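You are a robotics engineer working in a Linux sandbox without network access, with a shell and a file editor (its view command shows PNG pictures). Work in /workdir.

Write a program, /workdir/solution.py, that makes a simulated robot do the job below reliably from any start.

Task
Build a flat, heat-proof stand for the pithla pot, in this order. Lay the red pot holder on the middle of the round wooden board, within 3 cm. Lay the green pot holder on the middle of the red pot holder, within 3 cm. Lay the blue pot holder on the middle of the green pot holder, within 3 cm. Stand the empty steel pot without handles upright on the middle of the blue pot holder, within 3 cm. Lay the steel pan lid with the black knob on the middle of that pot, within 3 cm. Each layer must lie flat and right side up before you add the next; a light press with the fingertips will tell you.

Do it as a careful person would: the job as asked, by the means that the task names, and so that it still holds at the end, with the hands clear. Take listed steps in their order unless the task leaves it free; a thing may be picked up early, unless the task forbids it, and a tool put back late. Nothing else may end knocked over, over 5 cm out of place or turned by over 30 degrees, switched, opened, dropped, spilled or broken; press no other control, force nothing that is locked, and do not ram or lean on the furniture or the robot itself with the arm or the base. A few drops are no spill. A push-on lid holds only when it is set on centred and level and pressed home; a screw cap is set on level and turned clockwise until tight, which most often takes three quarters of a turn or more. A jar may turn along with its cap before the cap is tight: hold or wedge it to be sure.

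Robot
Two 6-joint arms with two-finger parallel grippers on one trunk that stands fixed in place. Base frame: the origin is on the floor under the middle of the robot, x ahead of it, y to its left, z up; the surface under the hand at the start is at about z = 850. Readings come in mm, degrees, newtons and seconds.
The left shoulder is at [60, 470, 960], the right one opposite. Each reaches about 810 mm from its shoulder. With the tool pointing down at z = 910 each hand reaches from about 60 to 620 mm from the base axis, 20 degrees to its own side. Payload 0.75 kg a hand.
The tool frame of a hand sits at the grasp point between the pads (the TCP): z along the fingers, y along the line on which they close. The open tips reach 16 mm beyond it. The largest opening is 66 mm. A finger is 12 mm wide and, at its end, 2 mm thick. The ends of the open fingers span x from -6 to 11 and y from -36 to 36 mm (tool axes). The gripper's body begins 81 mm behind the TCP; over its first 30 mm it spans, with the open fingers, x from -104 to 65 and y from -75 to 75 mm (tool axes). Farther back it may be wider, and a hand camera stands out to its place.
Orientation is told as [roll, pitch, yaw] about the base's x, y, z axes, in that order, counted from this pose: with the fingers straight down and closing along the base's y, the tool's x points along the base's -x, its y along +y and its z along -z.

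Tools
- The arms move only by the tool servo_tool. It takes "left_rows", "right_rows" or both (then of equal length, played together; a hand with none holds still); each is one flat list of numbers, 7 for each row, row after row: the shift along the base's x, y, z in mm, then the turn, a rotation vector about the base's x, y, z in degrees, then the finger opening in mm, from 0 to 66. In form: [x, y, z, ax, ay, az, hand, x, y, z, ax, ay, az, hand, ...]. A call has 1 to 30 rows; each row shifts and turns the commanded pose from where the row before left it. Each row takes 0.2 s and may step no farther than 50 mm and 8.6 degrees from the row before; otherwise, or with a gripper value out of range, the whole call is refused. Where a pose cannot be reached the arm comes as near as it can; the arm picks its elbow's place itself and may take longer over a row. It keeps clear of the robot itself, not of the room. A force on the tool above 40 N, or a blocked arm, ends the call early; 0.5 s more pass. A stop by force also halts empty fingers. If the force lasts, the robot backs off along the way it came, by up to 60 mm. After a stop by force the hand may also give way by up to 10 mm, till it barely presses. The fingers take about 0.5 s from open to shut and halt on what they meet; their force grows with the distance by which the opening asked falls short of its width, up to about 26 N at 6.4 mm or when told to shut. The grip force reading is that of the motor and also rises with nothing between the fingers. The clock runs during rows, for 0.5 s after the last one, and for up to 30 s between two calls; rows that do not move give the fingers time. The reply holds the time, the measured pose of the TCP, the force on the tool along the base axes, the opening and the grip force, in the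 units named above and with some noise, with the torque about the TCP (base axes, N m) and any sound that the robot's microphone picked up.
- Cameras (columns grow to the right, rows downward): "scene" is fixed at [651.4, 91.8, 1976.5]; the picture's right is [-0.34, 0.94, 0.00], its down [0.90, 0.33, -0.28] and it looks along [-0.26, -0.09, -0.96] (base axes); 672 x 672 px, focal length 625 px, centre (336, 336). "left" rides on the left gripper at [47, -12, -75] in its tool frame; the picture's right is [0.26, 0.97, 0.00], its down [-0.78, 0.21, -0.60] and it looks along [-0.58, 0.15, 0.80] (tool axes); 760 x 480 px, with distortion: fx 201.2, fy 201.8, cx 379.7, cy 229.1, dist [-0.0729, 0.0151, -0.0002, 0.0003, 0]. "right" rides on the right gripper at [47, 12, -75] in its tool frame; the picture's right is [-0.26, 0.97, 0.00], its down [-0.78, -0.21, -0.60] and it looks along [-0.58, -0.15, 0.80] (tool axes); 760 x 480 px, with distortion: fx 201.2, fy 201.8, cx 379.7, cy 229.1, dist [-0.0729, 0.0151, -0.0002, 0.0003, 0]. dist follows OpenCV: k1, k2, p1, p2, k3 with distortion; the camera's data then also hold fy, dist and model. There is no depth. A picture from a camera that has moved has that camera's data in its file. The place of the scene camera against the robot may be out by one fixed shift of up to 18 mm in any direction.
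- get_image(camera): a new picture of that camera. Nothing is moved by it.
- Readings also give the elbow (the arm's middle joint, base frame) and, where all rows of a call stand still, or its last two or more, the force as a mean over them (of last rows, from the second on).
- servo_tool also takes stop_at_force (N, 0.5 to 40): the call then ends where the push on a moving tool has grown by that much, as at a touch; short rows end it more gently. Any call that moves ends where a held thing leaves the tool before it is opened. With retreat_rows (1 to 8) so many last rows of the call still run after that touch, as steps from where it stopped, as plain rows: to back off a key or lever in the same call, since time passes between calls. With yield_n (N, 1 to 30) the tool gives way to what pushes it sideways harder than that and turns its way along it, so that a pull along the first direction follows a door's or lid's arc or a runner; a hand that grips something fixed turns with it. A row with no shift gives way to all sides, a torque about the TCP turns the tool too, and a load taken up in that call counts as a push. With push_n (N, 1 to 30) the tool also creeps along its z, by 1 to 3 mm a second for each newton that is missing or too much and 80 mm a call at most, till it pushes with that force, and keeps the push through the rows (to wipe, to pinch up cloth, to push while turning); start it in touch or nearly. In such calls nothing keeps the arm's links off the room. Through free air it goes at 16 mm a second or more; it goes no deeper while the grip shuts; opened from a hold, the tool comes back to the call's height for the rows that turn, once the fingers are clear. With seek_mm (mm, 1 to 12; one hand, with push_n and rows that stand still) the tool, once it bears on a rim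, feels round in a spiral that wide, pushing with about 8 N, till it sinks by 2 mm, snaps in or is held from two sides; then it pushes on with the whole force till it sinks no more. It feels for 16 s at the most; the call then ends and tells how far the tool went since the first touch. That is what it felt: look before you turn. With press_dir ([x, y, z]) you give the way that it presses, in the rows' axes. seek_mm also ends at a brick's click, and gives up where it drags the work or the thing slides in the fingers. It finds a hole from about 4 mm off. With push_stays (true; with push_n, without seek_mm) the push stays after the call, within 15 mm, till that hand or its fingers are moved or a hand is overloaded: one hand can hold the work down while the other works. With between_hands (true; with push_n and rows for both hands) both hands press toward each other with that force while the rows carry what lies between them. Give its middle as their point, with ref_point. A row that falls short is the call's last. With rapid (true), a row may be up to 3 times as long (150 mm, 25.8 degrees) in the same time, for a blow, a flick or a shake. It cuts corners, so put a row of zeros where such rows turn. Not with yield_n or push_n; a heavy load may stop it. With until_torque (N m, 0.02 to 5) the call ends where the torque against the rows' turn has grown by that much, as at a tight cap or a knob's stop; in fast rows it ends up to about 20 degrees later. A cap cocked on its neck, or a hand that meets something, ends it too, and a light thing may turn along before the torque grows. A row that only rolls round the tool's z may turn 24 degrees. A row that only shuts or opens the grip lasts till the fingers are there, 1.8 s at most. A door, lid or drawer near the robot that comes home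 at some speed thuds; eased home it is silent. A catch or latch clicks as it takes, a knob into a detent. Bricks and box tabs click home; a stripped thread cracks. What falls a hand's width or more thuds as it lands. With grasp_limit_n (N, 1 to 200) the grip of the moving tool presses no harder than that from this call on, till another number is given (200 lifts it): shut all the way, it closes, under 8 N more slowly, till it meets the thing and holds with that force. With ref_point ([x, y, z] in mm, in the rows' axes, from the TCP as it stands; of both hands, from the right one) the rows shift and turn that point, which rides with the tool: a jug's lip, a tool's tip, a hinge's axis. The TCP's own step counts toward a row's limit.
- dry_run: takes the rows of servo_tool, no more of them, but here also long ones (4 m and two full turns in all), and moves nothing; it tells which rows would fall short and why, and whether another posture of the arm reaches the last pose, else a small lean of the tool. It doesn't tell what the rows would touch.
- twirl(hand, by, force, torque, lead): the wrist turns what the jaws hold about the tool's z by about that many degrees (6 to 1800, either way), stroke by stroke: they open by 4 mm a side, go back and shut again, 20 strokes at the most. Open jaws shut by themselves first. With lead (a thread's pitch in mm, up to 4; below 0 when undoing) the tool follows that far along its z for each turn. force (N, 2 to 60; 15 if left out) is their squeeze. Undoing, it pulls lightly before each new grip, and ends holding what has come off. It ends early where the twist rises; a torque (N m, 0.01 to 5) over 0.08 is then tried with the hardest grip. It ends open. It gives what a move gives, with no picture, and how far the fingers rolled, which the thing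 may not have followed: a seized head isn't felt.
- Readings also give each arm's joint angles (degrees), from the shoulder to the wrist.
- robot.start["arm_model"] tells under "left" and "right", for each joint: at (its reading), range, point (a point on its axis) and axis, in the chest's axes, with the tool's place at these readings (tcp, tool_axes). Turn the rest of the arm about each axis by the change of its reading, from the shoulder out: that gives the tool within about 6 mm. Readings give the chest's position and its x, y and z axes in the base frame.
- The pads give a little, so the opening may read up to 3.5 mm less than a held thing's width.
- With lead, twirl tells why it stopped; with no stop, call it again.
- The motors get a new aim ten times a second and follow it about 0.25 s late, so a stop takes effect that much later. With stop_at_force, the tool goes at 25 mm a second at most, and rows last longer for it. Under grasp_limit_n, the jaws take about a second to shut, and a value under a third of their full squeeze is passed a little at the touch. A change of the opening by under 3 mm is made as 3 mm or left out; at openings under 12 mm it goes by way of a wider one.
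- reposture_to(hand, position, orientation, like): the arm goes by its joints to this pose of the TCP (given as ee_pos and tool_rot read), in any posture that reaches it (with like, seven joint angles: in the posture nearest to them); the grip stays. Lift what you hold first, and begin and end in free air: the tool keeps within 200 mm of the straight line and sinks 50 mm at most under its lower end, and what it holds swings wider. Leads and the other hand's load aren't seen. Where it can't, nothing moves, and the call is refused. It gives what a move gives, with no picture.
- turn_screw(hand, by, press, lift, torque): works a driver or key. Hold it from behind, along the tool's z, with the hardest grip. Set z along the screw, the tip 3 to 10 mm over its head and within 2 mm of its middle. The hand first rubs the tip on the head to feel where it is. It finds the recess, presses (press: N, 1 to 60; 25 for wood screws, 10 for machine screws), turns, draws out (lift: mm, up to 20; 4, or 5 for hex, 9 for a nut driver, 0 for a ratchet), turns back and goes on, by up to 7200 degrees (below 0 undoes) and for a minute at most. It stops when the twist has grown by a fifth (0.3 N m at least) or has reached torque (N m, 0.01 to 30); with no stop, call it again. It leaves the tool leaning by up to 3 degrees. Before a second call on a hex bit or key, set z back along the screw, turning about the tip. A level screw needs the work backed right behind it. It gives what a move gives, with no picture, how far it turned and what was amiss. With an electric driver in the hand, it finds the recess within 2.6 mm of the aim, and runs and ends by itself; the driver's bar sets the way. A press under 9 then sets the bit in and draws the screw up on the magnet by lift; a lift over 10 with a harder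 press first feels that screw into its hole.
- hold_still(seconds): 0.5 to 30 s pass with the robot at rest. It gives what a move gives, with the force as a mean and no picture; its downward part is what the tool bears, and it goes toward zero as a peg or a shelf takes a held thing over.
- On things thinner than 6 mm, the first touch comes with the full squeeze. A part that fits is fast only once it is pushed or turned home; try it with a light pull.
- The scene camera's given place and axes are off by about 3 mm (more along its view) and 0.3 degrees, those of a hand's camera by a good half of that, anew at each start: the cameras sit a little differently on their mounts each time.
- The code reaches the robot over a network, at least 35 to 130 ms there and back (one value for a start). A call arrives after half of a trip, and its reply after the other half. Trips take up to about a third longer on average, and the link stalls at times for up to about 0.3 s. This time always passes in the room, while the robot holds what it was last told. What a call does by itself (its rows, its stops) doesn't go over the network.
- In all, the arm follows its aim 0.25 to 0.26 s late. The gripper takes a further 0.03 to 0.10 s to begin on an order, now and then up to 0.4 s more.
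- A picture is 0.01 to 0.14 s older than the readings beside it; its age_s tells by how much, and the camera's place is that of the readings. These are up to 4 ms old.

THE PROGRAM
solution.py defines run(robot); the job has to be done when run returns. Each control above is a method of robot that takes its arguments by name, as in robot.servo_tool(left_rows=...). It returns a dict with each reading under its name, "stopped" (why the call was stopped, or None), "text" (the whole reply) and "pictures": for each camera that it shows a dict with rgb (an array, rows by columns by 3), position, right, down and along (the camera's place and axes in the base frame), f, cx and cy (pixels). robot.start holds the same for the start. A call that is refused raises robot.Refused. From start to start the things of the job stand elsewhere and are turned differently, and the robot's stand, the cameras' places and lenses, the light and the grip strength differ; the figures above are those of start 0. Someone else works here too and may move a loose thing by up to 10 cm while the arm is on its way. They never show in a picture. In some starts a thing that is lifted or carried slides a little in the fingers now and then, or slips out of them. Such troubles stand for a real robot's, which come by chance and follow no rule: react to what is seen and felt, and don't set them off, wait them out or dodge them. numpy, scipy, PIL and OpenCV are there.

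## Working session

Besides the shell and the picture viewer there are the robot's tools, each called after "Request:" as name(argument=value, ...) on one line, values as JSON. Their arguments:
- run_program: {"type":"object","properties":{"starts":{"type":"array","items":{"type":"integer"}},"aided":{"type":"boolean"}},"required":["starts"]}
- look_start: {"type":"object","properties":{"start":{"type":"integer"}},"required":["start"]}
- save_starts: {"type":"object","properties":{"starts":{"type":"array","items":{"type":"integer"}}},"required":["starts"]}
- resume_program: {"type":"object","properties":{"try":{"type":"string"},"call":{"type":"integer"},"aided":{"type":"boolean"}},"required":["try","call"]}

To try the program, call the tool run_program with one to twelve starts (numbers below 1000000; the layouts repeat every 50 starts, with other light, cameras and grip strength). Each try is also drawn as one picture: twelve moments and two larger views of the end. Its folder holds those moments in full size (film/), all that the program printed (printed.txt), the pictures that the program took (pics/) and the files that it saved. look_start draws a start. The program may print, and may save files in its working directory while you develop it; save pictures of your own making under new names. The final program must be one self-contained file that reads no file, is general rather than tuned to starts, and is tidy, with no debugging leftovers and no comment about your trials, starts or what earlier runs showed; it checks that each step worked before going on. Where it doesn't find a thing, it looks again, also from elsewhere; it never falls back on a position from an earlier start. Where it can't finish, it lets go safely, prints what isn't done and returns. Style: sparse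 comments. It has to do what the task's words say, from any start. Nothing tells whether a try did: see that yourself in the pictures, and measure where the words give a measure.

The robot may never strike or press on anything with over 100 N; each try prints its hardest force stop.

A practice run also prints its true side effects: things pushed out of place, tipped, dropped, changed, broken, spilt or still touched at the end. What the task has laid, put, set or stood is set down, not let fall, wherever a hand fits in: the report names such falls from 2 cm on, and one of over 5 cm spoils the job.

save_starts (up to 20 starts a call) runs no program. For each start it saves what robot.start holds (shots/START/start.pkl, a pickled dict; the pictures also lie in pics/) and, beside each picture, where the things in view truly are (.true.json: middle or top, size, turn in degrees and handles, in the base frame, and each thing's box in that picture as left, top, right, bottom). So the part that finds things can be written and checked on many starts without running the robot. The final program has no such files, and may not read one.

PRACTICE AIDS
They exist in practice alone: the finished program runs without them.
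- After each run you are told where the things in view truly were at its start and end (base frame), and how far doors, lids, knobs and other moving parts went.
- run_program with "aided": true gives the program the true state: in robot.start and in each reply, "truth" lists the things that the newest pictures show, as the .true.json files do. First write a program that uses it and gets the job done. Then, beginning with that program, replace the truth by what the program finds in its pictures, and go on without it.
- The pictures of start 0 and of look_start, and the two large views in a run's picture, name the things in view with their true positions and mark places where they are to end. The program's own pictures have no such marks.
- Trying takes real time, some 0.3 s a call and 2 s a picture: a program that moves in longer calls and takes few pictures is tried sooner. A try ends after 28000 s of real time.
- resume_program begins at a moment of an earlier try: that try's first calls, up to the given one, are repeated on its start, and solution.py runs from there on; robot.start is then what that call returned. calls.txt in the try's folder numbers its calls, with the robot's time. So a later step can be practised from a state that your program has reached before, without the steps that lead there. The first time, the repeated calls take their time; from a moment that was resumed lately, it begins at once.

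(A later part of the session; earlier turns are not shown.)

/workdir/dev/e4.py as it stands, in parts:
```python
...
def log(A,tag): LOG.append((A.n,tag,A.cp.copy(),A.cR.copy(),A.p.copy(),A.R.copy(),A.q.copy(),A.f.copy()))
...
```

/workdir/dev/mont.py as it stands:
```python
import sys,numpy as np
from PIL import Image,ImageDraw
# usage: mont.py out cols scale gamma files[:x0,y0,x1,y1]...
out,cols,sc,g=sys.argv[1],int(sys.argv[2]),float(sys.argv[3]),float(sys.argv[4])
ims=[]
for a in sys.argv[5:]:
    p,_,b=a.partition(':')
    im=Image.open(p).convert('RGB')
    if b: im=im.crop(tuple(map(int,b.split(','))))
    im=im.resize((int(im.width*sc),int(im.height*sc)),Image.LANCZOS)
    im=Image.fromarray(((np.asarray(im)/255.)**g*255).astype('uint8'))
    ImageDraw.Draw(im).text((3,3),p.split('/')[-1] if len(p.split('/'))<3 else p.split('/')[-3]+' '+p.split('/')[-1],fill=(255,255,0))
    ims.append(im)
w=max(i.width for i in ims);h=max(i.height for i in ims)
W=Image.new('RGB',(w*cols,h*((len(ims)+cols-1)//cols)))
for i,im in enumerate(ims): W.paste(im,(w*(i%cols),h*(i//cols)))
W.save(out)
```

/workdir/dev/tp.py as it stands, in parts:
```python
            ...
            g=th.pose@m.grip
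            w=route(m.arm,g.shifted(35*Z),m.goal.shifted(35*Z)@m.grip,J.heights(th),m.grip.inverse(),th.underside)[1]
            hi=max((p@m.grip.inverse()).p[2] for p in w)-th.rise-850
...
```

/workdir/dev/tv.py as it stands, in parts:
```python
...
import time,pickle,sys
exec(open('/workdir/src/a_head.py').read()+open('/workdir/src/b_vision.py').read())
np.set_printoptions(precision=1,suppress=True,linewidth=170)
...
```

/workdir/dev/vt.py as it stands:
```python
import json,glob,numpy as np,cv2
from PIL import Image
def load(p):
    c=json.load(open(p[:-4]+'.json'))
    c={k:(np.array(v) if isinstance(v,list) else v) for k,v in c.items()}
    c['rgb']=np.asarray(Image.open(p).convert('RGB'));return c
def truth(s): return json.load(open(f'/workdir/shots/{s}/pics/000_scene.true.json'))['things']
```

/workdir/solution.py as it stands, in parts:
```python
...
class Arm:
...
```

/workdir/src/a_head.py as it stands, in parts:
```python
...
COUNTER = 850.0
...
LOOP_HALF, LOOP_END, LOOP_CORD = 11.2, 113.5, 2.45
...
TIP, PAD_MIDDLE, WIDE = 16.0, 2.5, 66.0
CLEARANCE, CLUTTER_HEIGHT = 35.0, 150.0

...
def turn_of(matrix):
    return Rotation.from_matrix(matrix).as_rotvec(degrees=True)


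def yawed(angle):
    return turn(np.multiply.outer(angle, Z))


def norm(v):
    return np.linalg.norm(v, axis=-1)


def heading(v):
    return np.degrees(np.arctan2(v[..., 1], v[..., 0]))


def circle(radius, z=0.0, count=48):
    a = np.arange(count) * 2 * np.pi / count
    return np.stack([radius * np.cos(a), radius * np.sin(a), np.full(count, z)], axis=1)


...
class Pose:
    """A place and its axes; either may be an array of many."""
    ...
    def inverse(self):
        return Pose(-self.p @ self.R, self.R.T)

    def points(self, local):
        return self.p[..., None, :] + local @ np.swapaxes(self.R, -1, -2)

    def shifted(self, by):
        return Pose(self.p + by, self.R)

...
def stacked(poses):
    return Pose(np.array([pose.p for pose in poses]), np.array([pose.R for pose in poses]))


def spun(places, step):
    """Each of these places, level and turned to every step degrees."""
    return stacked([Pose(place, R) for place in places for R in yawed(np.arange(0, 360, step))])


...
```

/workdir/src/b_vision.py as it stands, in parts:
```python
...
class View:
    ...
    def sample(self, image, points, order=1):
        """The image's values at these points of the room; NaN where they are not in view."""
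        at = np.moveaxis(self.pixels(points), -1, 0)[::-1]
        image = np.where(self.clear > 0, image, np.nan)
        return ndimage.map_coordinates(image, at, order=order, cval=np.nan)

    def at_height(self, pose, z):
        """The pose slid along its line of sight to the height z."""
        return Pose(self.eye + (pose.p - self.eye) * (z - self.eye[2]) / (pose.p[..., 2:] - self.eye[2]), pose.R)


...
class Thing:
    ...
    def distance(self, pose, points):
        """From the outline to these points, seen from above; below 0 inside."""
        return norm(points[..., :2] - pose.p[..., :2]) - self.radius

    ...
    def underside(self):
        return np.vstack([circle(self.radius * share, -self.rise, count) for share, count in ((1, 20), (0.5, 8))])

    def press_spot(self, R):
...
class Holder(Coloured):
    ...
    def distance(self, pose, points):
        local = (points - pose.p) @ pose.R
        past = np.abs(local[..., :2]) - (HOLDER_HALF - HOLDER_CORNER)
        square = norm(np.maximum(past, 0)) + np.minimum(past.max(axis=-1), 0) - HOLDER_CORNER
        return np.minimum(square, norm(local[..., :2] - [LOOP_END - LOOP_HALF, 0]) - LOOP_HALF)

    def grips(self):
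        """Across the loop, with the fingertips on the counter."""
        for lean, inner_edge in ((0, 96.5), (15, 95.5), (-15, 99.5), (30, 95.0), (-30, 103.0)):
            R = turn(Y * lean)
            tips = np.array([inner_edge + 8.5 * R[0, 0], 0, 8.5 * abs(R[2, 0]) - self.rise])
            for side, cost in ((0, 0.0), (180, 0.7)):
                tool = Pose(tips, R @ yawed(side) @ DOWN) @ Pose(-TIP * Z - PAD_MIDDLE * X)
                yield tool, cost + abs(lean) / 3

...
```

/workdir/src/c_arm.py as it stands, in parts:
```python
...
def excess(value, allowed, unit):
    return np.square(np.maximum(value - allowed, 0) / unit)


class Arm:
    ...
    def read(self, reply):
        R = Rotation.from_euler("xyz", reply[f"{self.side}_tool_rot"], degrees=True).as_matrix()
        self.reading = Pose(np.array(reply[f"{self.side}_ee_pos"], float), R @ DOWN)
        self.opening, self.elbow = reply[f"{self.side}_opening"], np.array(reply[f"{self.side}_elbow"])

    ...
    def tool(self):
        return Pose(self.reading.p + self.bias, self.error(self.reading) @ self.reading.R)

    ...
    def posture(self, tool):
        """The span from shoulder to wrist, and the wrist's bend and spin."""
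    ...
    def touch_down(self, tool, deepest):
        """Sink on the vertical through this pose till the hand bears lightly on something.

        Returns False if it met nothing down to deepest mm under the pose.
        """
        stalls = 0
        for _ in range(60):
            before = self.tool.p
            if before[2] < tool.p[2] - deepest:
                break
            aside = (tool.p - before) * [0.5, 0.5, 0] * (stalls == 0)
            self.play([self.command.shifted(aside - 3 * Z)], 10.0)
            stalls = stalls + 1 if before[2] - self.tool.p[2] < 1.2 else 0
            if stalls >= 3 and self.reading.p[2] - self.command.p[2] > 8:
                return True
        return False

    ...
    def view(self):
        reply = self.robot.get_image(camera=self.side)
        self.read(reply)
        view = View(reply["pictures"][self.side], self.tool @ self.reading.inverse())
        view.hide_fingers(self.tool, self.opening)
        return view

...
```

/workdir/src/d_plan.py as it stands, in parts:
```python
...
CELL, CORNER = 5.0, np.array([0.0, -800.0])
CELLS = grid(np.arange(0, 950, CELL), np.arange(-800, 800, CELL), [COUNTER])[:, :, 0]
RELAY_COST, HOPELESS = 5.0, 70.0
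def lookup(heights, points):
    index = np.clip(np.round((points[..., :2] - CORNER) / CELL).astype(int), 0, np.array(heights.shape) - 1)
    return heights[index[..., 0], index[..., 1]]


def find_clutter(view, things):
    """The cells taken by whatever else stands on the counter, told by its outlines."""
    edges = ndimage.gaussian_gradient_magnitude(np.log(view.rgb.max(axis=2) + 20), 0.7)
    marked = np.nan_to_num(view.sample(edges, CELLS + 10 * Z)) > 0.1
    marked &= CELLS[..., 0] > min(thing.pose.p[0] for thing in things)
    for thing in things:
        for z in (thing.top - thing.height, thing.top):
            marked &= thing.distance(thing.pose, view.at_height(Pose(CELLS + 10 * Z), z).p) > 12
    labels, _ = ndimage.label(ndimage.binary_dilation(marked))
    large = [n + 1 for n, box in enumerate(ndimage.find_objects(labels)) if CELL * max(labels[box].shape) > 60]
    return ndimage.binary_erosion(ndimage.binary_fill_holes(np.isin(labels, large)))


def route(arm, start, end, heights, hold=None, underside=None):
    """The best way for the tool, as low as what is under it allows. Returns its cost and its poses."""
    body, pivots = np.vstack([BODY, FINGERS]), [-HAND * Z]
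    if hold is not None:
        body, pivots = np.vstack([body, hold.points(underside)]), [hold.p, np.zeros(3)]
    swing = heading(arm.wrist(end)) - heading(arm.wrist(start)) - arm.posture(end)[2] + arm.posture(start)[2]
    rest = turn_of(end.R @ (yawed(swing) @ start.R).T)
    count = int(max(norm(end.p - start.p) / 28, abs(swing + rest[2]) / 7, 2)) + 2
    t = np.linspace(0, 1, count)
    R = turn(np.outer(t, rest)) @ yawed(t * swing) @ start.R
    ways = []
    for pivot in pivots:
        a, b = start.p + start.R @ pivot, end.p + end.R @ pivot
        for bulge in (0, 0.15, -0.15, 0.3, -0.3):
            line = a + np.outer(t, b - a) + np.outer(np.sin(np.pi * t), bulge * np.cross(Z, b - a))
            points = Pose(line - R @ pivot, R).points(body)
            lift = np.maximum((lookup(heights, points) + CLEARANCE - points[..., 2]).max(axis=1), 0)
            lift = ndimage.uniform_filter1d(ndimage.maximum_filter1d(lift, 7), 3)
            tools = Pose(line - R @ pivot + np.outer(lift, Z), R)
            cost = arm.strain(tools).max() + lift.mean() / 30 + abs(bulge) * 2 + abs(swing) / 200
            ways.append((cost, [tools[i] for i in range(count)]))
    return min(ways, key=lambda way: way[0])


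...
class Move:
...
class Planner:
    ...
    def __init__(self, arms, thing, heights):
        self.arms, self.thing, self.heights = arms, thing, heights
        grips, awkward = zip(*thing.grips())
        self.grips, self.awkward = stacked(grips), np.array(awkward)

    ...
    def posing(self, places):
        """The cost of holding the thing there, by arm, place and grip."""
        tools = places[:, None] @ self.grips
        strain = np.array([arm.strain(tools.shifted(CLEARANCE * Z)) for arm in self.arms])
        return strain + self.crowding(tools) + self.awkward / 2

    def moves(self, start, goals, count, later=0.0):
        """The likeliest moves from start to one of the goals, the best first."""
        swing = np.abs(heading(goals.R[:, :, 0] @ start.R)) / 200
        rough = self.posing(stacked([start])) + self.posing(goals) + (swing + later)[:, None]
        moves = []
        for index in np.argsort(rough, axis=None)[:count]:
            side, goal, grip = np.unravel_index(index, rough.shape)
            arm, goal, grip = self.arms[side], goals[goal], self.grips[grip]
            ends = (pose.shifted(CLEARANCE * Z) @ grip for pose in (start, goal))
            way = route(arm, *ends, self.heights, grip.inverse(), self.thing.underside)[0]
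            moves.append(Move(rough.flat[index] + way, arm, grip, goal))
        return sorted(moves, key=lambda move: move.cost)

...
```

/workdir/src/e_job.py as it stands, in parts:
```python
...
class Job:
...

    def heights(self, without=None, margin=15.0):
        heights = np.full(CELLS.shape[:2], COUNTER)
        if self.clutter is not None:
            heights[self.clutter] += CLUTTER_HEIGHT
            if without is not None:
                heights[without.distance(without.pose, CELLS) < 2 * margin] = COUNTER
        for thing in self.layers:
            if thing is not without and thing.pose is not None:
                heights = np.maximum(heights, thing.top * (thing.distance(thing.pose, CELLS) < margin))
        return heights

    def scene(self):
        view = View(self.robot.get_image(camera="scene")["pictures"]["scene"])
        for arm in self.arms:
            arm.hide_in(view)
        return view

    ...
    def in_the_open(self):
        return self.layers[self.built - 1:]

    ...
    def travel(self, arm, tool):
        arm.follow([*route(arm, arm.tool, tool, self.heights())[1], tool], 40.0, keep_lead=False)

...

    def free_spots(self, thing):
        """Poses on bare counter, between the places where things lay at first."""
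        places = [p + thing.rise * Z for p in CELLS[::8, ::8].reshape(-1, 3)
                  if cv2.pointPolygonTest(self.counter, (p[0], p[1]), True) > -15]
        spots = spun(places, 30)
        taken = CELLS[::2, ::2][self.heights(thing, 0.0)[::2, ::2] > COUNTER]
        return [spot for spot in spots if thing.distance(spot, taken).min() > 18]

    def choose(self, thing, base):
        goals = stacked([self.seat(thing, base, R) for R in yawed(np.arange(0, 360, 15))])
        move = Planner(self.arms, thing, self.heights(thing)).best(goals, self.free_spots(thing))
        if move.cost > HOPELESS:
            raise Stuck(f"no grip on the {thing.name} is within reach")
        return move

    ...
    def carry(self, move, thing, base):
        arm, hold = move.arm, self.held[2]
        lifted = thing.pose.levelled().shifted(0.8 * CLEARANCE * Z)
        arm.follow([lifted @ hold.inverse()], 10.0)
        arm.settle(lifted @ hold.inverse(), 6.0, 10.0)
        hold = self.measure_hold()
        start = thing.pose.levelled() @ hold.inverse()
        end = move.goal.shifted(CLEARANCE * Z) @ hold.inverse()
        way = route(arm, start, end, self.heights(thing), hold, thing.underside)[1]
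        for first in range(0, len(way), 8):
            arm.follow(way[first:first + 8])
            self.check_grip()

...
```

View /tmp/c.png

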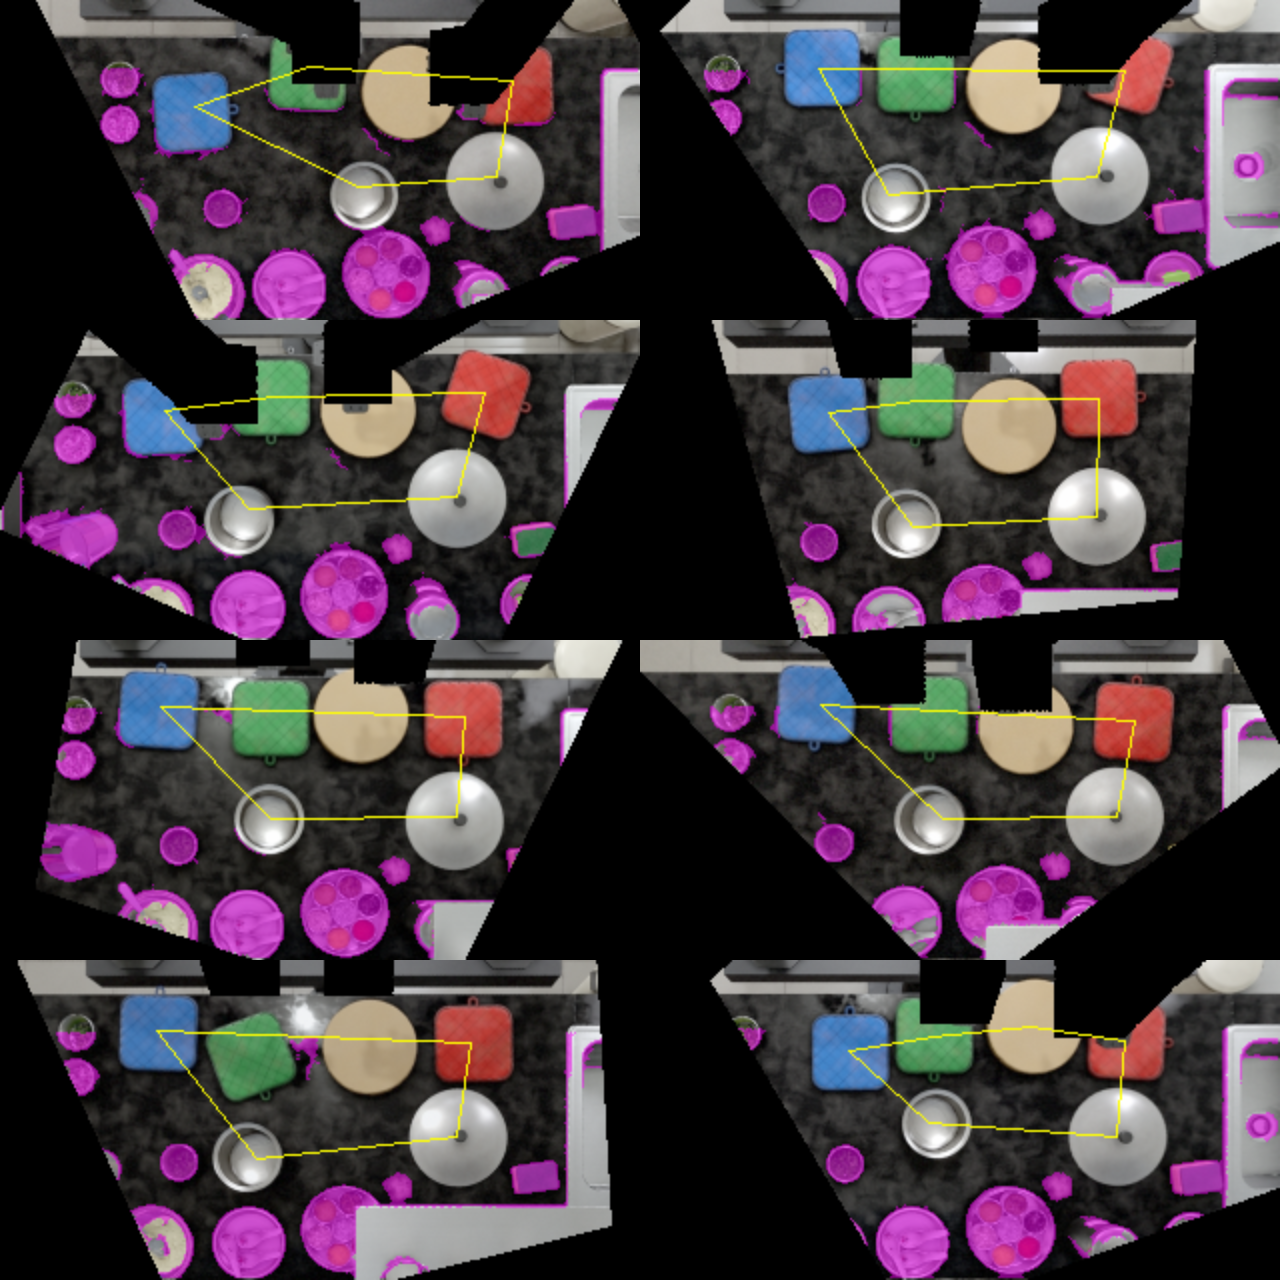

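```bash
cd /workdir && python3 - <<'E'
d=open('src/d_plan.py').read()
i=d.index('def find_clutter');j=d.index('def route')
d=d[:i]+'''def find_clutter(view, things):
    """A height map of whatever else stands on the counter, each patch taken to be as tall as it is wide."""
    edges = ndimage.gaussian_gradient_magnitude(np.log(view.rgb.max(axis=2) + 20), 0.7)
    marked = np.nan_to_num(view.sample(edges, CELLS + 10 * Z)) > 0.12
    marked &= CELLS[..., 0] > min(thing.pose.p[0] for thing in things)
    for thing in things:
        for z in (thing.top - thing.height, thing.top):
            marked &= thing.distance(thing.pose, view.at_height(Pose(CELLS + 10 * Z), z).p) > 12
    patches = ndimage.binary_erosion(ndimage.binary_fill_holes(ndimage.binary_dilation(marked)))
    labels, count = ndimage.label(patches)
    widths = 2 * CELL * ndimage.maximum(ndimage.distance_transform_edt(patches), labels, np.arange(count + 1))
    return COUNTER + np.where(widths > 35, np.minimum(widths, TALLEST), 0)[labels]


'''+d[j:]
i=d.index('    def moves(self')
d=d[:i]+'''    def moves(self, start, goals, count, extra=0.0, later=0.0):
        """The likeliest moves from start to one of the goals, the best first. later only counts in the choice."""
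        swing = np.abs(heading(goals.R[:, :, 0] @ start.R)) / 200
        rough = self.posing(stacked([start])) + self.posing(goals) + (swing + extra)[:, None]
        moves = []
        for index in np.argsort(rough + np.reshape(later, (-1, 1)), axis=None)[:count]:
            side, goal, grip = np.unravel_index(index, rough.shape)
            arm, goal, grip = self.arms[side], goals[goal], self.grips[grip]
            ends = (pose.shifted(CLEARANCE * Z) @ grip for pose in (start, goal))
            way = route(arm, *ends, self.heights, grip.inverse(), self.thing.underside)[0]
            moves.append(Move(rough.flat[index] + way, arm, grip, goal))
        return sorted(moves, key=lambda move: move.cost)

    def free_spots(self, counter):
        """Poses on bare counter within this outline, and a cost for the narrowness of each."""
        room = CELL * (ndimage.distance_transform_edt(self.heights == COUNTER) - 0.5) + MARGIN
        step = 4 if isinstance(self.thing, Holder) else 8
        places = [p + self.thing.rise * Z for p in CELLS[::step, ::step].reshape(-1, 3)
                  if cv2.pointPolygonTest(counter, (p[0], p[1]), True) > -20]
        spots = spun(places, 15)
        gaps = lookup(room, spots.points(self.thing.underside)).min(axis=1)
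        return spots[gaps > MARGIN], excess(-gaps[gaps > MARGIN], -25, 8)

    def best(self, seats, counter):
        """Straight to one of the seats, or first to a spot from where another grip gets there."""
        options = self.moves(self.thing.pose, seats, 30)[:1]
        if options[0].cost > RELAY_COST:
            spots, narrow = self.free_spots(counter)
            onward = (self.posing(spots) + self.posing(seats).min(axis=1, keepdims=True)).min(axis=(0, 2))
            for move in self.moves(self.thing.pose, spots, 24, narrow, onward):
                cost = move.cost + RELAY_COST + self.moves(move.goal, seats, 4)[0].cost
                options.append(Move(cost, move.arm, move.grip, move.goal, False))
        return min(options, key=lambda move: move.cost)

'''
d=d.replace('''        room = CELL * (ndimage.distance_transform_edt(self.heights == COUNTER) - 0.5) + MARGIN
''','''        room = CELL * ndimage.distance_transform_edt(self.bare)
''').replace("spots[gaps > MARGIN], excess(-gaps[gaps > MARGIN], -25, 8)","spots[gaps > CELL], excess(-gaps[gaps > CELL], -25, 8)")
d=d.replace('''        self.arms, self.thing, self.heights = arms, thing, heights
''','''        self.arms, self.thing, self.heights, self.bare = arms, thing, padded(heights), heights == COUNTER
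''')
d=d.replace('''def find_clutter''','''def padded(heights):
    return ndimage.maximum_filter(heights, 5)


def find_clutter''')
open('src/d_plan.py','w').write(d)

a=open('src/a_head.py').read()
a=a.replace("CLEARANCE, CLUTTER_HEIGHT","CLEARANCE, TALLEST")
open('src/a_head.py','w').write(a)

e=open('src/e_job.py').read()
i=e.index('    def heights');j=e.index('    def scene')
e=e[:i]+'''    def heights(self, without=None):
        heights = np.full(CELLS.shape[:2], COUNTER) if self.clutter is None else self.clutter.copy()
        if without is not None:
            heights[without.distance(without.pose, CELLS) < 20] = COUNTER
        for thing in self.layers:
            if thing is not without and thing.pose is not None:
                heights = np.maximum(heights, thing.top * (thing.distance(thing.pose, CELLS) < CELL / 2))
        return heights

'''+e[j:]
i=e.index('    def free_spots');j=e.index('    def choose')
e=e[:i]+e[j:]
e=e.replace("self.free_spots(thing))","self.counter)")
e=e.replace("route(arm, arm.tool, tool, self.heights())","route(arm, arm.tool, tool, padded(self.heights()))")
e=e.replace("route(arm, start, end, self.heights(thing), hold","route(arm, start, end, padded(self.heights(thing)), hold")
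open('src/e_job.py','w').write(e)

b=open('src/b_vision.py').read()
b=b.replace('''        return np.vstack([circle(self.radius * share, -self.rise, count) for share, count in ((1, 20), (0.5, 8))])
''','''        rim = self.rim()
        return np.vstack([rim, 0.6 * rim[::3], np.zeros(3)]) - self.rise * Z

    def rim(self):
        return circle(self.radius, count=24)
''')
b=b.replace('''    def grips(self):
        """Across the loop''','''    def rim(self):
        side = np.array([(91, -57, 0), (91, -28, 0), (91, 0, 0), (91, 28, 0), (91, 57, 0), (81, 81, 0)])
        return np.vstack([*(side @ R for R in yawed(np.arange(4) * 90)), (LOOP_END, -22, 0), (LOOP_END, 22, 0)])

    def grips(self):
        """Across the loop''')
open('src/b_vision.py','w').write(b)
E
cd dev; sed -i 's/J.heights(th),m.grip/padded(J.heights(th)),m.grip/' tp.py;  (python3 tp.py $(seq 0 19) > /tmp/o1 2>&1 & python3 tp.py $(seq 20 39) >/tmp/o2 2>&1; wait); cat /tmp/o1 /tmp/o2
```

```text
0: | red l1 L0 h64 | gre r5 L0 h76 | blu r4 L0 h91 | ste r1 L20 h109 | pan l3 L20 h215  1s
1: | red l1 L0 h64 | gre r9 L0 h35 >[340. -80.] l2 L0 h82 | blu r8 L0 h35 >[340. -80.] l2 L0 h96 | ste r6 L20 h35 >[360. -80.] l1 L20 h112 | pan l3 L20 h215  3s
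2: | red l1 L0 h63 | gre r3 L0 h76 | blu r4 L0 h92 | ste r2 L20 h111 | pan l3 L20 h215  1s
3: | red l1 L0 h64 | gre l1 L0 h82 | blu r7 L0 h35 >[320. -20.] l1 L0 h100 | ste l3 L20 h111 | pan l3 L20 h215  1s
4: | red l1 L0 h64 | gre r11 L15 h76 | blu r7 L15 h90 | ste r4 L30 h107 | pan l3 L20 h215  1s
5: | red l0 L0 h64 | gre r11 L15 h76 | blu r12 L0 h35 >[ 340. -120.] l4 L0 h98 | ste r4 L30 h106 | pan l3 L20 h215  2s
6: | red l1 L0 h65 | gre r12 L0 h47 >[ 320. -120.] l3 L0 h82 | blu r8 L15 h92 | ste r5 L30 h111 | pan l3 L20 h215  2s
7: | red l1 L0 h65 | gre r11 L15 h76 | blu r9 L15 h91 | ste r5 L30 h107 | pan l3 L20 h215  1s
8: | red l1 L0 h64 | gre r11 L0 h35 >[ 360. -120.] l5 L0 h82 | blu r10 L15 h88 | ste r7 L30 h108 | pan l3 L20 h215  2s
9: | red l1 L0 h65 | gre r11 L0 h47 >[ 340. -100.] l3 L0 h85 | blu r10 L0 h35 >[ 340. -100.] l4 L0 h103 | ste r8 L30 h109 | pan l3 L20 h215  2s
10: | red l1 L0 h62 | gre r3 L0 h78 | blu r6 L0 h92 | ste r1 L20 h112 | pan l5 L20 h215  1s
11: | red l1 L0 h65 | gre r13 L0 h47 >[320. -60.] l1 L0 h82 | blu r7 L0 h35 >[320. -60.] l2 L0 h98 | ste r6 L20 h35 >[320. -80.] l1 L20 h112 | pan l3 L20 h215  2s
12: | red l1 L0 h64 | gre r13 L0 h35 >[ 340. -120.] l4 L0 h82 | blu r11 L15 h131 | ste r5 L30 h108 | pan l3 L20 h215  2s
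13: | red l1 L0 h64 | gre l5 L0 h82 | blu r8 L15 h88 | ste r5 L30 h111 | pan l3 L20 h215  1s
14: | red l1 L0 h64 | gre r9 L15 h80 | blu r18 L0 h41 >[ 420. -320.] r9 L15 h90 | ste r6 L30 h107 | pan l3 L20 h215  3s
15: | red l4 L0 h80 | gre l8 L15 h80 | blu r8 L15 h88 | ste r5 L30 h109 | pan l3 L20 h215  1s
16: | red l1 L0 h63 | gre r17 L0 h47 >[ 520. -100.] r7 L15 h79 | blu r9 L15 h92 | ste r7 L30 h106 | pan l3 L20 h213  3s
17: | red l1 L0 h65 | gre r12 L0 h47 >[ 320. -120.] l3 L0 h82 | blu r12 L0 h35 >[ 320. -120.] l4 L0 h98 | ste r4 L30 h107 | pan l3 L20 h215  2s
18: | red l1 L0 h65 | gre r13 L0 h47 >[320. -60.] l1 L0 h82 | blu r8 L0 h35 >[340. -80.] l2 L0 h98 | ste r6 L20 h35 >[360. -80.] l1 L20 h112 | pan l2 L20 h213  3s
19: | red l1 L0 h63 | gre r5 L0 h76 | blu r4 L0 h88 | ste r2 L20 h111 | pan l3 L20 h215  1s
20: | red l1 L0 h65 | gre r6 L0 h75 | blu r13 L0 h91 | ste r2 L20 h109 | pan l2 L20 h213  1s
21: | red l1 L0 h64 | gre r5 L0 h75 | blu r4 L0 h88 | ste r4 L20 h112 | pan l3 L20 h215  1s
22: | red l2 L0 h64 | gre r7 L15 h82 | blu r8 L15 h88 | ste r5 L30 h108 | pan l3 L20 h215  1s
23: | red l1 L0 h64 | gre r5 L0 h77 | blu r4 L0 h88 | ste r1 L20 h108 | pan l3 L20 h215  1s
24: | red l1 L0 h79 | gre r7 L15 h79 | blu r8 L15 h90 | ste r4 L30 h107 | pan l3 L20 h215  1s
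25: | red l1 L0 h65 | gre r6 L0 h35 >[340. -40.] l1 L0 h82 | blu r8 L0 h35 >[320. -40.] l1 L0 h98 | ste r6 L20 h35 >[360. -80.] l1 L20 h111 | pan l3 L20 h215  3s
26: | red l1 L0 h64 | gre r5 L0 h75 | blu r3 L0 h89 | ste r1 L20 h109 | pan l3 L20 h215  1s
27: | red l1 L0 h65 | gre r5 L0 h76 | blu r2 L0 h89 | ste r1 L20 h108 | pan l3 L20 h215  1s
28: | red l3 L0 h64 | gre r5 L0 h75 | blu r7 L0 h91 | ste r2 L20 h111 | pan l3 L20 h215  1s
29: | red l1 L0 h64 | gre r12 L0 h35 >[320. -80.] l2 L0 h80 | blu r9 L0 h35 >[320. -60.] l2 L0 h98 | ste r6 L20 h35 >[320. -80.] l1 L20 h112 | pan l3 L20 h215  3s
30: | red l0 L0 h64 | gre r8 L0 h35 >[360. -80.] l2 L0 h82 | blu r14 L15 h35 >[360. -80.] l2 L0 h98 | ste r7 L20 h35 >[360. -80.] l1 L20 h112 | pan l3 L20 h215  2s
31: | red l5 L0 h81 | gre r12 L0 h35 >[320. -80.] l1 L0 h80 | blu r8 L0 h35 >[320. -80.] l2 L0 h96 | ste r10 L20 h35 >[ 320. -120.] l1 L20 h111 | pan l3 L20 h215  3s
32: | red l1 L0 h64 | gre r3 L0 h80 | blu r16 L0 h91 | ste r1 L20 h108 | pan l3 L20 h215  1s
33: | red l6 L0 h78 | gre r12 L0 h47 >[340. -80.] l2 L0 h82 | blu r8 L0 h35 >[340. -80.] l2 L0 h98 | ste r6 L20 h35 >[360. -80.] l1 L20 h112 | pan l3 L20 h215  3s
34: | red l1 L0 h64 | gre r10 L0 h35 >[ 300. -120.] l3 L0 h82 | blu r8 L15 h91 | ste r5 L30 h108 | pan l3 L20 h215  2s
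35: | red l1 L0 h67 | gre r7 L15 h82 | blu r12 L15 h92 | ste r5 L30 h111 | pan l3 L20 h215  2s
36: | red l2 L0 h63 | gre r3 L0 h78 | blu r2 L0 h91 | ste r2 L20 h111 | pan l5 L20 h215  1s
37: | red l5 L0 h80 | gre r7 L0 h76 | blu r6 L0 h92 | ste r5 L30 h111 | pan l2 L20 h213  1s
38: | red l2 L0 h64 | gre r17 L0 h35 >[ 320. -200.] r8 L15 h80 | blu r22 L0 h35 >[ 420. -280.] r7 L15 h94 | ste r4 L30 h107 | pan l3 L20 h215  2s
39: | red l1 L0 h64 | gre r9 L0 h47 >[320. -60.] l1 L0 h82 | blu r8 L0 h35 >[320. -80.] l2 L0 h96 | ste r10 L20 h35 >[ 320. -120.] l1 L20 h111 | pan l3 L20 h215  3s
```

```bash
cd /workdir && cat > dev/tail.py <<'E'


# ---- development logging
import time as _time, traceback as _tb
np.set_printoptions(precision=1, suppress=True, linewidth=200)
_log = open('log.txt', 'w')
def L(*a):
    print(*a, file=_log, flush=True)
_S = {'truth': None, 'n': 0, 'pics': 0, 'job': None}
class _Proxy:
    def __init__(s, r): s.r = r; s.start = r.start; s.Refused = r.Refused
    def servo_tool(s, **k):
        r = s.r.servo_tool(**k); _S['n'] += 1; _S['last'] = r; return r
    def get_image(s, **k):
        r = s.r.get_image(**k); _S['n'] += 1; _S['pics'] += 1; _S['truth'] = r.get('truth')
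        L(f"  [{_S['n']}] PIC {_S['pics']} {k['camera']}", _tr()); return r
def _tr():
    T = _S['truth']; J = _S['job']; th = _S.get('thing')
    if not isinstance(T, list) or th is None or th.pose is None: return ''
    key = {'round': 'board', 'steel': 'steel pot', 'pan': 'pan lid'}.get(th.name.split()[0], 'holder')
    c = [t for t in T if key in t['name']]
    if not c: return ''
    ref = th.pose.p + [0, 0, 0]
    if J.held and J.held[1] is th: ref = (J.held[0].tool @ J.held[2]).p
    t = min(c, key=lambda t: norm(np.array(t['centre']) - ref))
    return f"truth {t['centre']} yaw {t.get('yaw')} tilt {t.get('tilt')} z {t.get('foot_top_z')}"
_play = Arm.play
def play(s, commands, pace):
    try: _play(s, commands, pace)
    finally:
        r = _S['last']
        L(f"  [{_S['n']}] {s.side[0]} p", s.reading.p, 'lead', s.command.p - s.reading.p, turn_of(s.command.R @ s.reading.R.T), 'op', s.opening, 'f', np.array(r[s.side + '_ft_force']), 'span/bend/spin', np.array(s.posture(s.reading)), r['stopped'] or '')
Arm.play = play
def _wrap(cls, name, after=None, loud=False):
    f = getattr(cls, name)
    def g(s, *a, **k):
        for x in a:
            if isinstance(x, Thing):
                if name in ('lay', 'press'): _S['thing'] = x
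                break
        L(name.upper(), *[x.name for x in a if isinstance(x, Thing)])
        try: r = f(s, *a, **k)
        except Trouble as e:
            L('TROUBLE', name, e); raise
        if after:
            m = after(s, r, *a); L('  =>', name, m)
            if loud: print(f"[{_S['n']}]", name, m)
        return r
    setattr(cls, name, g)
_f = lambda v: np.array2string(np.array(v, float), precision=1, suppress_small=True)
_wrap(Job, 'sight', lambda s, r, arm, th, sl: f"{r} bias {_f(arm.bias)} twist {_f(arm.twist)}")
_wrap(Job, 'choose', lambda s, m, th, b: f"{th.name[:5]} {m.arm.side} cost {m.cost:.0f} lean {np.degrees(np.arccos(min(1,-m.grip.R[2,2]))):.0f} camx {m.grip.R[0,0]:.1f} {'stack' if m.onto_stack else 'relay'} {_f(m.goal.p)}", True)
_wrap(Job, 'measure_hold', lambda s, h: f"hold {_f(h.p)} lean {_f(s.held[1].pose.lean)} pose {_f(s.held[1].pose.p)} op {s.held[0].opening}")
_wrap(Job, 'survey', lambda s, r: ' '.join(f"{t.name[:3]}{_f(t.pose.p)}{t.pose.yaw:.0f}" for t in s.in_the_open()))
_wrap(Job, 'press', lambda s, r, th: f"{th.name[:5]} felt {s.felt[th]:.1f} top {th.top:.0f}")
_wrap(Job, 'offset', lambda s, r, th: f"{th.name[:5]} {r:.1f}")
for _n in ('take', 'carry', 'put', 'set_down', 'lay', 'let_go', 'park', 'seek'): _wrap(Job, _n)
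_init = Job.__init__
def init(s, robot): _init(s, robot); _S['job'] = s
Job.__init__ = init
_run = run
def run(robot):
    try: _run(_Proxy(robot))
    except Exception:
        L(_tb.format_exc()); print(_tb.format_exc()[-600:])
E
cat > build.sh <<'E'
#!/bin/sh
cat src/*.py > solution.py
[ "$1" = dev ] && cat dev/tail.py >> solution.py
python3 -m py_compile solution.py && wc -l solution.py
E
chmod +x build.sh; ./build.sh dev
```

```text
1004 solution.py
```

Request:
run_program(starts=[0], aided=true)

```text
start 0: the program ran to its end; ended at 32 s after 20 calls; force stops 0; side effects: none; picture: runs/007_start0/film.png
truly, at the start (base frame, mm): pot holder middle [316.0, 346.0, 856.0], turned -11.0 degrees; round rolling board middle [370.0, 70.0, 861.0], turned -90.0 degrees; pot holder middle [316.0, -174.0, 856.0], turned -103.0 degrees; pot holder middle [332.0, -438.0, 856.0], turned -95.0 degrees; small steel pot middle [566.0, -174.0, 894.0], turned -108.0 degrees; steel pan lid middle [590.0, 290.0, 870.0], turned -90.0 degrees; top brown cabinet drawer middle [521.0, 100.0, 728.0], slid to 0.0 (shut 0.0, open 575.0)
truly, at the end (base frame, mm): pot holder middle [316.0, 346.0, 856.0], turned -11.0 degrees; round rolling board middle [370.0, 70.0, 861.0], turned -90.0 degrees; pot holder middle [316.0, -174.0, 856.0], turned -103.0 degrees; pot holder middle [332.0, -438.0, 856.0], turned -95.0 degrees; small steel pot middle [566.0, -174.0, 894.0], turned -108.0 degrees; steel pan lid middle [590.0, 290.0, 870.0], turned -90.0 degrees; sponge middle [690.0, 475.0, 866.0]; top brown cabinet drawer middle [521.0, 100.0, 728.0], slid to 0.0 (shut 0.0, open 575.0)
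truly, parts that move: top brown cabinet drawer slides from 0 (shut) to 575 (open) mm: 0 at the start, 0 to 0 on the way, 0 at the end
[18] choose red p left cost 1 lean 0 camx -1.0 stack [361.8  60.9 878. ]
m(thing.pose.p - where) > 25:
       ~~~~~~~~~~^^^^^^^^^^^^^^^^^^^^^^^
  File "solution.py", line 981, in g
    try: r = f(s, *a, **k)
             ~^^^^^^^^^^^^
  File "solution.py", line 831, in sight
    seen = thing.refine(arm.view(), thing.pose, slack)
                        ~~~~~~~~^^
  File "solution.py", line 569, in view
    self.read(reply)
    ~~~~~~~~~^^^^^^^
  File "solution.py", line 476, in read
    R = Rotation.from_euler("xyz", reply[f"{self.side}_tool_rot"], degrees=True).as_matrix()
                                   ~~~~~^^^^^^^^^^^^^^^^^^^^^^^^^
KeyError: 'left_tool_rot'
```

```bash
cd /workdir && cat runs/007_start0/log.txt | head -50; sed -i '/def view(self):/,/return view/{s/        reply = self.robot.get_image(camera=self.side)/        picture = self.robot.get_image(camera=self.side)["pictures"][self.side]/;/self.read(reply)/d;s/reply\["pictures"\]\[self.side\]/picture/}' src/c_arm.py; grep -n -A6 "def view" src/c_arm.py; cat runs/006_start0/pics/*left.json | head -50
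```

```text
SURVEY
PARK
  [1] l p [ 122.3  251.4 1075.6] lead [-2.3 -1.4 -5.6] [-0.1 -1.3 -0.4] op 65.9 f [  4.  -10.5   5.1] span/bend/spin [389.8  93.8   1.5] 
PARK
  [2] r p [ 121.5 -248.6 1073. ] lead [-1.5 -1.4 -3. ] [ 0.4 -0.9  0.3] op 65.9 f [3.5 9.8 5.1] span/bend/spin [389.5  93.4  -0.9] 
  [3] PIC 1 scene 
  => survey rou[363.3  66.3 861. ]0 red[306.1 333.2 856. ]79 gre[ 298.7 -177.4  856. ]-13 blu[ 315.6 -445.7  856. ]-5 ste[ 563. -179.  938.]0 pan[585.3 289.7 851. ]-0
PRESS round board
  [4] l p [359.4  67.4 937.8] lead [ 3.9 -1.1 -4.8] [ 0.4 -1.1  0.2] op 12.3 f [-12.9  15.3  -2.2] span/bend/spin [533.3  81.1   0.5] 
  [5] l p [364.7  66.1 909.1] lead [ 2.5 -0.8 -7.9] [ 0.8 -1.1  0. ] op 12.3 f [ 1.6 -2.4  5.1] span/bend/spin [526.4  76.1   0.1] 
  [6] l p [365.2  67.6 905. ] lead [ 0.6 -2.1 -6.9] [ 0.9 -0.8 -0.1] op 12.3 f [-2.3  4.6  2.5] span/bend/spin [524.8  75.5  -0.1] 
  [7] l p [363.9  67.2 902.7] lead [ 0.9 -2.3 -7.6] [ 0.7 -0.9 -0. ] op 12.3 f [1.1 0.2 5.2] span/bend/spin [524.4  75.4  -0.2] 
  [8] l p [364.   67.1 899.2] lead [ 0.5 -2.6 -7.1] [ 0.7 -0.9 -0. ] op 12.3 f [ 1.3 -0.1  6.2] span/bend/spin [523.6  74.9  -0.2] 
  [9] l p [363.5  66.5 896.2] lead [ 0.7 -2.4 -7.1] [ 0.7 -0.9 -0. ] op 12.3 f [ 2.1 -2.4  5.8] span/bend/spin [522.9  74.4  -0.3] 
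  [10] l p [363.1  66.6 893. ] lead [ 1.  -2.6 -6.9] [ 0.6 -0.9 -0. ] op 12.3 f [-0.5  1.2  5.4] span/bend/spin [522.2  74.   -0.3] 
  [11] l p [363.4  66.5 891. ] lead [ 0.8 -2.6 -7.9] [ 0.7 -0.9 -0. ] op 12.3 f [ 1.6 -2.6  5.6] span/bend/spin [521.6  73.6  -0.3] 
  [12] l p [363.5  66.4 887.4] lead [ 0.6 -2.6 -7.3] [ 0.7 -0.9 -0. ] op 12.3 f [ 2.  -2.6  7.5] span/bend/spin [520.8  73.1  -0.3] 
  [13] l p [363.6  66.4 887.3] lead [  0.4  -2.6 -10.2] [ 0.7 -0.8 -0.1] op 12.3 f [ 7.  -8.4 14.8] span/bend/spin [520.5  72.9  -0.4] 
  [14] l p [363.6  66.4 887.3] lead [  0.4  -2.6 -13.2] [ 0.9 -0.6 -0.1] op 12.3 f [ 6.5 -8.  16.5] span/bend/spin [519.5  72.5  -0.4] 
  [15] l p [363.6  66.4 887.3] lead [  0.4  -2.6 -16.2] [ 1.  -0.5 -0.1] op 12.3 f [ 3.5 -1.9 18.1] span/bend/spin [519.1  72.3  -0.4] 
  [16] l p [360.1  69.2 918.9] lead [ 3.2 -2.9 19.1] [-1.3 -2.2 -0.1] op 12.3 f [-0.7 -0.5 -7.3] span/bend/spin [533.2  81.    0.4] 
  => press round felt 887.3 top 872
SURVEY
PARK
  [17] l p [ 121.1  249.2 1076.7] lead [-1.1  0.8 -6.7] [ 0.  -1.3 -0.1] op 12.3 f [  5.  -10.4   4.8] span/bend/spin [391.5  93.9   1.4] 
PARK
  [18] PIC 2 scene truth [370.0, 70.0, 861.0] yaw -90.0 tilt 0 z [850.0, 872.0]
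  => survey rou[363.3  66.4 861. ]0 red[306.1 333.2 856. ]79 gre[ 298.7 -177.4  856. ]-13 blu[ 315.5 -445.6  856. ]-5 ste[ 562.9 -179.   938. ]0 pan[585.3 289.7 851. ]-0
OFFSET red pot holder
  => offset red p 278.0
LAY red pot holder round board
CHOOSE red pot holder round board
  => choose red p left cost 1 lean 0 camx -1.0 stack [361.8  60.9 878. ]
TAKE red pot holder
  [19] l p [315.  404.7 951.5] lead [ 5.  -0.1 -7.5] [-0.7  0.4  0.4] op 44.5 f [-10.4   0.1  -1.6] span/bend/spin [323.4  67.7 -82.2] 
SIGHT red pot holder
  [20] PIC 3 left truth [316.0, 346.0, 856.0] yaw -11.0 tilt 0 z [850.0, 862.0]
Traceback (most recent call last):
  File "solution.py", line 1002, in run
    try: _run(_Proxy(robot))
         ~~~~^^^^^^^^^^^^^^^
  File "solution.py", line 939, in run
    Job(robot).run()
    ~~~~~~~~~~~~~~^^
  File "solution.py", line 932, in run
    self.lay(thing, base)
    ~~~~~~~~^^^^^^^^^^^^^
  File "solution.py", line 981, in g
    try: r = f(s, *a, **k)
             ~^^^^^^^^^^^^
116:    def view(self):
117-        picture = self.robot.get_image(camera=self.side)["pictures"][self.side]
118-        view = View(picture, self.tool @ self.reading.inverse())
119-        view.hide_fingers(self.tool, self.opening)
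120-        return view
121-
122-    def hide_in(self, view):
{"position": [233.0, 64.9, 1137.7], "right": [-0.255, 0.9669, 0.0093], "down": [0.7781, 0.1995, 0.5955], "along": [0.574, 0.1591, -0.8033], "f": 201.2, "cx": 379.7, "cy": 229.1, "fy": 201.8, "dist": [-0.0729, 0.0151, -0.0002, 0.0003, 0], "model": "radial", "age_s": 0.027}{"position": [333.2, 488.7, 1025.2], "right": [0.9973, 0.0682, -0.0269], "down": [0.0706, -0.7933, 0.6048], "along": [0.0199, -0.605, -0.7959], "f": 201.2, "cx": 379.7, "cy": 229.1, "fy": 201.8, "dist": [-0.0729, 0.0151, -0.0002, 0.0003, 0], "model": "radial", "age_s": 0.051}{"position": [330.6, 485.2, 974.8], "right": [0.9974, 0.0682, -0.0206], "down": [0.0668, -0.7945, 0.6035], "along": [0.0247, -0.6034, -0.7971], "f": 201.2, "cx": 379.7, "cy": 229.1, "fy": 201.8, "dist": [-0.0729, 0.0151, -0.0002, 0.0003, 0], "model": "radial", "age_s": 0.02}{"position": [492.8, 312.0, 1023.2], "right": [0.0896, 0.99, -0.1083], "down": [0.5682, 0.0385, 0.822], "along": [0.818, -0.1352, -0.5591], "f": 201.2, "cx": 379.7, "cy": 229.1, "fy": 201.8, "dist": [-0.0729, 0.0151, -0.0002, 0.0003, 0], "model": "radial", "age_s": 0.051}{"position": [508.4, 307.3, 974.9], "right": [0.0886, 0.9906, -0.1042], "down": [0.5746, 0.0346, 0.8177], "along": [0.8136, -0.1323, -0.5662], "f": 201.2, "cx": 379.7, "cy": 229.1, "fy": 201.8, "dist": [-0.0729, 0.0151, -0.0002, 0.0003, 0], "model": "radial", "age_s": 0.023}
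```

```bash
cd /workdir && python3 - <<'E'
c=open('src/c_arm.py').read()
c=c.replace('''        stalls = 0
        for _ in range(60):''','''        stalls, lag = 0, 19.0
        for _ in range(60):''')
c=c.replace('''            stalls = stalls + 1 if before[2] - self.tool.p[2] < 1.2 else 0
            if stalls >= 3 and self.reading.p[2] - self.command.p[2] > 8:
''','''            stalls, lag = (stalls + 1, lag) if before[2] - self.tool.p[2] < 1.2 else (0, 7.0)
            if stalls >= 2 and self.reading.p[2] - self.command.p[2] > lag:
''')
open('src/c_arm.py','w').write(c)
E
./build.sh dev
```

```text
1003 solution.py
```

Request:
run_program(starts=[0], aided=true)

```text
start 0: the program ran to its end; ended at 40 s after 32 calls; force stops 1, the hardest at 60 N; side effects: none; picture: runs/008_start0/film.png
truly, at the start (base frame, mm): pot holder middle [316.0, 346.0, 856.0], turned -11.0 degrees; round rolling board middle [370.0, 70.0, 861.0], turned -90.0 degrees; pot holder middle [316.0, -174.0, 856.0], turned -103.0 degrees; pot holder middle [332.0, -438.0, 856.0], turned -95.0 degrees; small steel pot middle [566.0, -174.0, 894.0], turned -108.0 degrees; steel pan lid middle [590.0, 290.0, 870.0], turned -90.0 degrees; top brown cabinet drawer middle [521.0, 100.0, 728.0], slid to 0.0 (shut 0.0, open 575.0)
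truly, at the end (base frame, mm): pot holder middle [316.0, 345.0, 856.0], turned -11.0 degrees; round rolling board middle [370.0, 70.0, 861.0], turned -90.0 degrees; pot holder middle [316.0, -174.0, 856.0], turned -103.0 degrees; pot holder middle [332.0, -438.0, 856.0], turned -95.0 degrees; small steel pot middle [566.0, -174.0, 894.0], turned -108.0 degrees; steel pan lid middle [590.0, 290.0, 870.0], turned -90.0 degrees; sponge middle [690.0, 475.0, 866.0]; top brown cabinet drawer middle [521.0, 100.0, 728.0], slid to 0.0 (shut 0.0, open 575.0)
truly, parts that move: top brown cabinet drawer slides from 0 (shut) to 575 (open) mm: 0 at the start, 0 to 0 on the way, 0 at the end
[17] choose red p left cost 1 lean 0 camx -1.0 stack [361.8  61.  878. ]
rm.set_fingers(0.0)
    ~~~~~~~~~~~~~~~^^^^^
  File "solution.py", line 565, in set_fingers
    self.play([self.command] * 4, 10.0)
    ~~~~~~~~~^^^^^^^^^^^^^^^^^^^^^^^^^^
  File "solution.py", line 967, in play
    try: _play(s, commands, pace)
         ~~~~~^^^^^^^^^^^^^^^^^^^
  File "solution.py", line 532, in play
    raise Trouble(f"the {self.side} arm was stopped: {reply['stopped']}")
<run_path>.Trouble: the left arm was stopped: stopped in row 1 (left hand): the force on the tool passed its limit at 60 N (the readings are from after the stop); the commanded pose is now the measured one
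```

```bash
cd /workdir && sed -n '/^TAKE/,$p' runs/008_start0/log.txt | head -30; ls runs/008_start0/pics runs/008_start0/film; python3 dev/mont.py /tmp/m.png 2 1 0.7 runs/008_start0/pics/*left.png
```

```text
TAKE red pot holder
  [18] l p [314.7 405.5 950.9] lead [ 5.3 -0.9 -6.9] [-0.7  0.7  0.5] op 44.5 f [-9.5  0.2 -0.9] span/bend/spin [322.   67.4 -81.8] 
SIGHT red pot holder
  [19] PIC 3 left truth [316.0, 346.0, 856.0] yaw -11.0 tilt 0 z [850.0, 862.0]
  => sight 9.38093475853751 bias [-8.3 -1.4 -4.2] twist [-0.4  1.6  1.6]
  [20] l p [337.7 438.8 913.5] lead [  2.5   0.3 -10.1] [0.  0.9 0.4] op 44.5 f [ 0.2 -1.2  5.8] span/bend/spin [313.   57.6 -83.5] 
  [21] l p [335.5 441.7 909.5] lead [ 1.8 -1.3 -9.4] [-0.4  0.9  0.2] op 44.5 f [1.9 1.  6.5] span/bend/spin [309.8  57.  -84.6] 
SIGHT red pot holder
  [22] PIC 4 left truth [316.0, 346.0, 856.0] yaw -11.0 tilt 0 z [850.0, 862.0]
  => sight 1.4622363873242354 bias [-9.5 -1.6 -3.5] twist [-0.4  1.2  1.7]
  [23] l p [336.1 438.9 893.1] lead [  1.9   0.1 -10.9] [-0.4  1.1  0. ] op 44.5 f [ 1.2 -1.2  7.4] span/bend/spin [303.8  53.7 -84.4] 
SIGHT red pot holder
  [24] PIC 5 left truth [316.0, 346.0, 856.0] yaw -11.0 tilt 0 z [850.0, 862.0]
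  => sight 0.5383288352154132 bias [-9.7 -1.3 -3.2] twist [-0.4  1.   1.7]
  [25] l p [336.8 440.6 877.8] lead [  1.4  -0.5 -11.5] [-0.3  1.2 -0.2] op 44.5 f [ 0.7 -1.4  6.8] span/bend/spin [298.6  50.6 -84. ] 
  [26] l p [337.5 440.5 874.8] lead [  0.5  -0.8 -11.5] [-0.3  1.2 -0.2] op 44.5 f [ 0.7 -2.   7.4] span/bend/spin [298.1  50.  -84. ] 
  [27] l p [337.2 440.6 870.7] lead [  0.2  -1.1 -10.4] [-0.3  1.2 -0.2] op 44.5 f [0.7 0.2 6.7] span/bend/spin [296.2  49.  -84. ] 
  [28] l p [336.4 440.6 867.9] lead [  0.6  -1.4 -10.6] [-0.3  1.1 -0.2] op 44.5 f [ 0.9 -0.4  6.4] span/bend/spin [294.8  48.5 -84. ] 
  [29] l p [337.2 440.5 866.3] lead [ -0.2  -1.6 -12. ] [-0.3  1.2 -0.2] op 44.8 f [ 0.3  1.2 13.8] span/bend/spin [294.6  48.1 -84. ] 
  [30] l p [337.7 440.5 866.2] lead [ -1.1  -1.9 -14.9] [-0.4  1.4 -0.2] op 45.6 f [ 2.3  2.5 27.6] span/bend/spin [294.4  47.8 -84.1] 
  [31] l p [338.1 440.7 866.2] lead [ -1.5  -2.1 -17.9] [-0.3  1.6 -0.2] op 46.2 f [ 0.3  0.  38.3] span/bend/spin [294.1  47.6 -84. ] 
  [32] l p [336.6 440.7 866.4] lead [0. 0. 0.] [0. 0. 0.] op 43.5 f [ 3.8 -1.4 -0.1] span/bend/spin [293.8  48.  -84. ] stopped in row 1 (left hand): the force on the tool passed its limit at 60 N (the readings are from after the stop); the commanded pose is now the measured one
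TROUBLE take the left arm was stopped: stopped in row 1 (left hand): the force on the tool passed its limit at 60 N (the readings are from after the stop); the commanded pose is now the measured one
TROUBLE lay the left arm was stopped: stopped in row 1 (left hand): the force on the tool passed its limit at 60 N (the readings are from after the stop); the commanded pose is now the measured one
Traceback (most recent call last):
  File "solution.py", line 1001, in run
    try: _run(_Proxy(robot))
         ~~~~^^^^^^^^^^^^^^^
  File "solution.py", line 938, in run
    Job(robot).run()
runs/008_start0/film:
00_0s.png
01_6s.png
02_7s.png
03_7s.png
04_12s.png
05_17s.png
06_24s.png
07_24s.png
08_31s.png
09_31s.png
10_36s.png
11_40s.png

runs/008_start0/pics:
000_left.json
000_left.png
000_right.json
000_right.png
000_scene.json
000_scene.png
004_scene.json
004_scene.png
021_scene.json
021_scene.png
024_left.json
024_left.png
027_left.json
027_left.png
029_left.json
029_left.png
```

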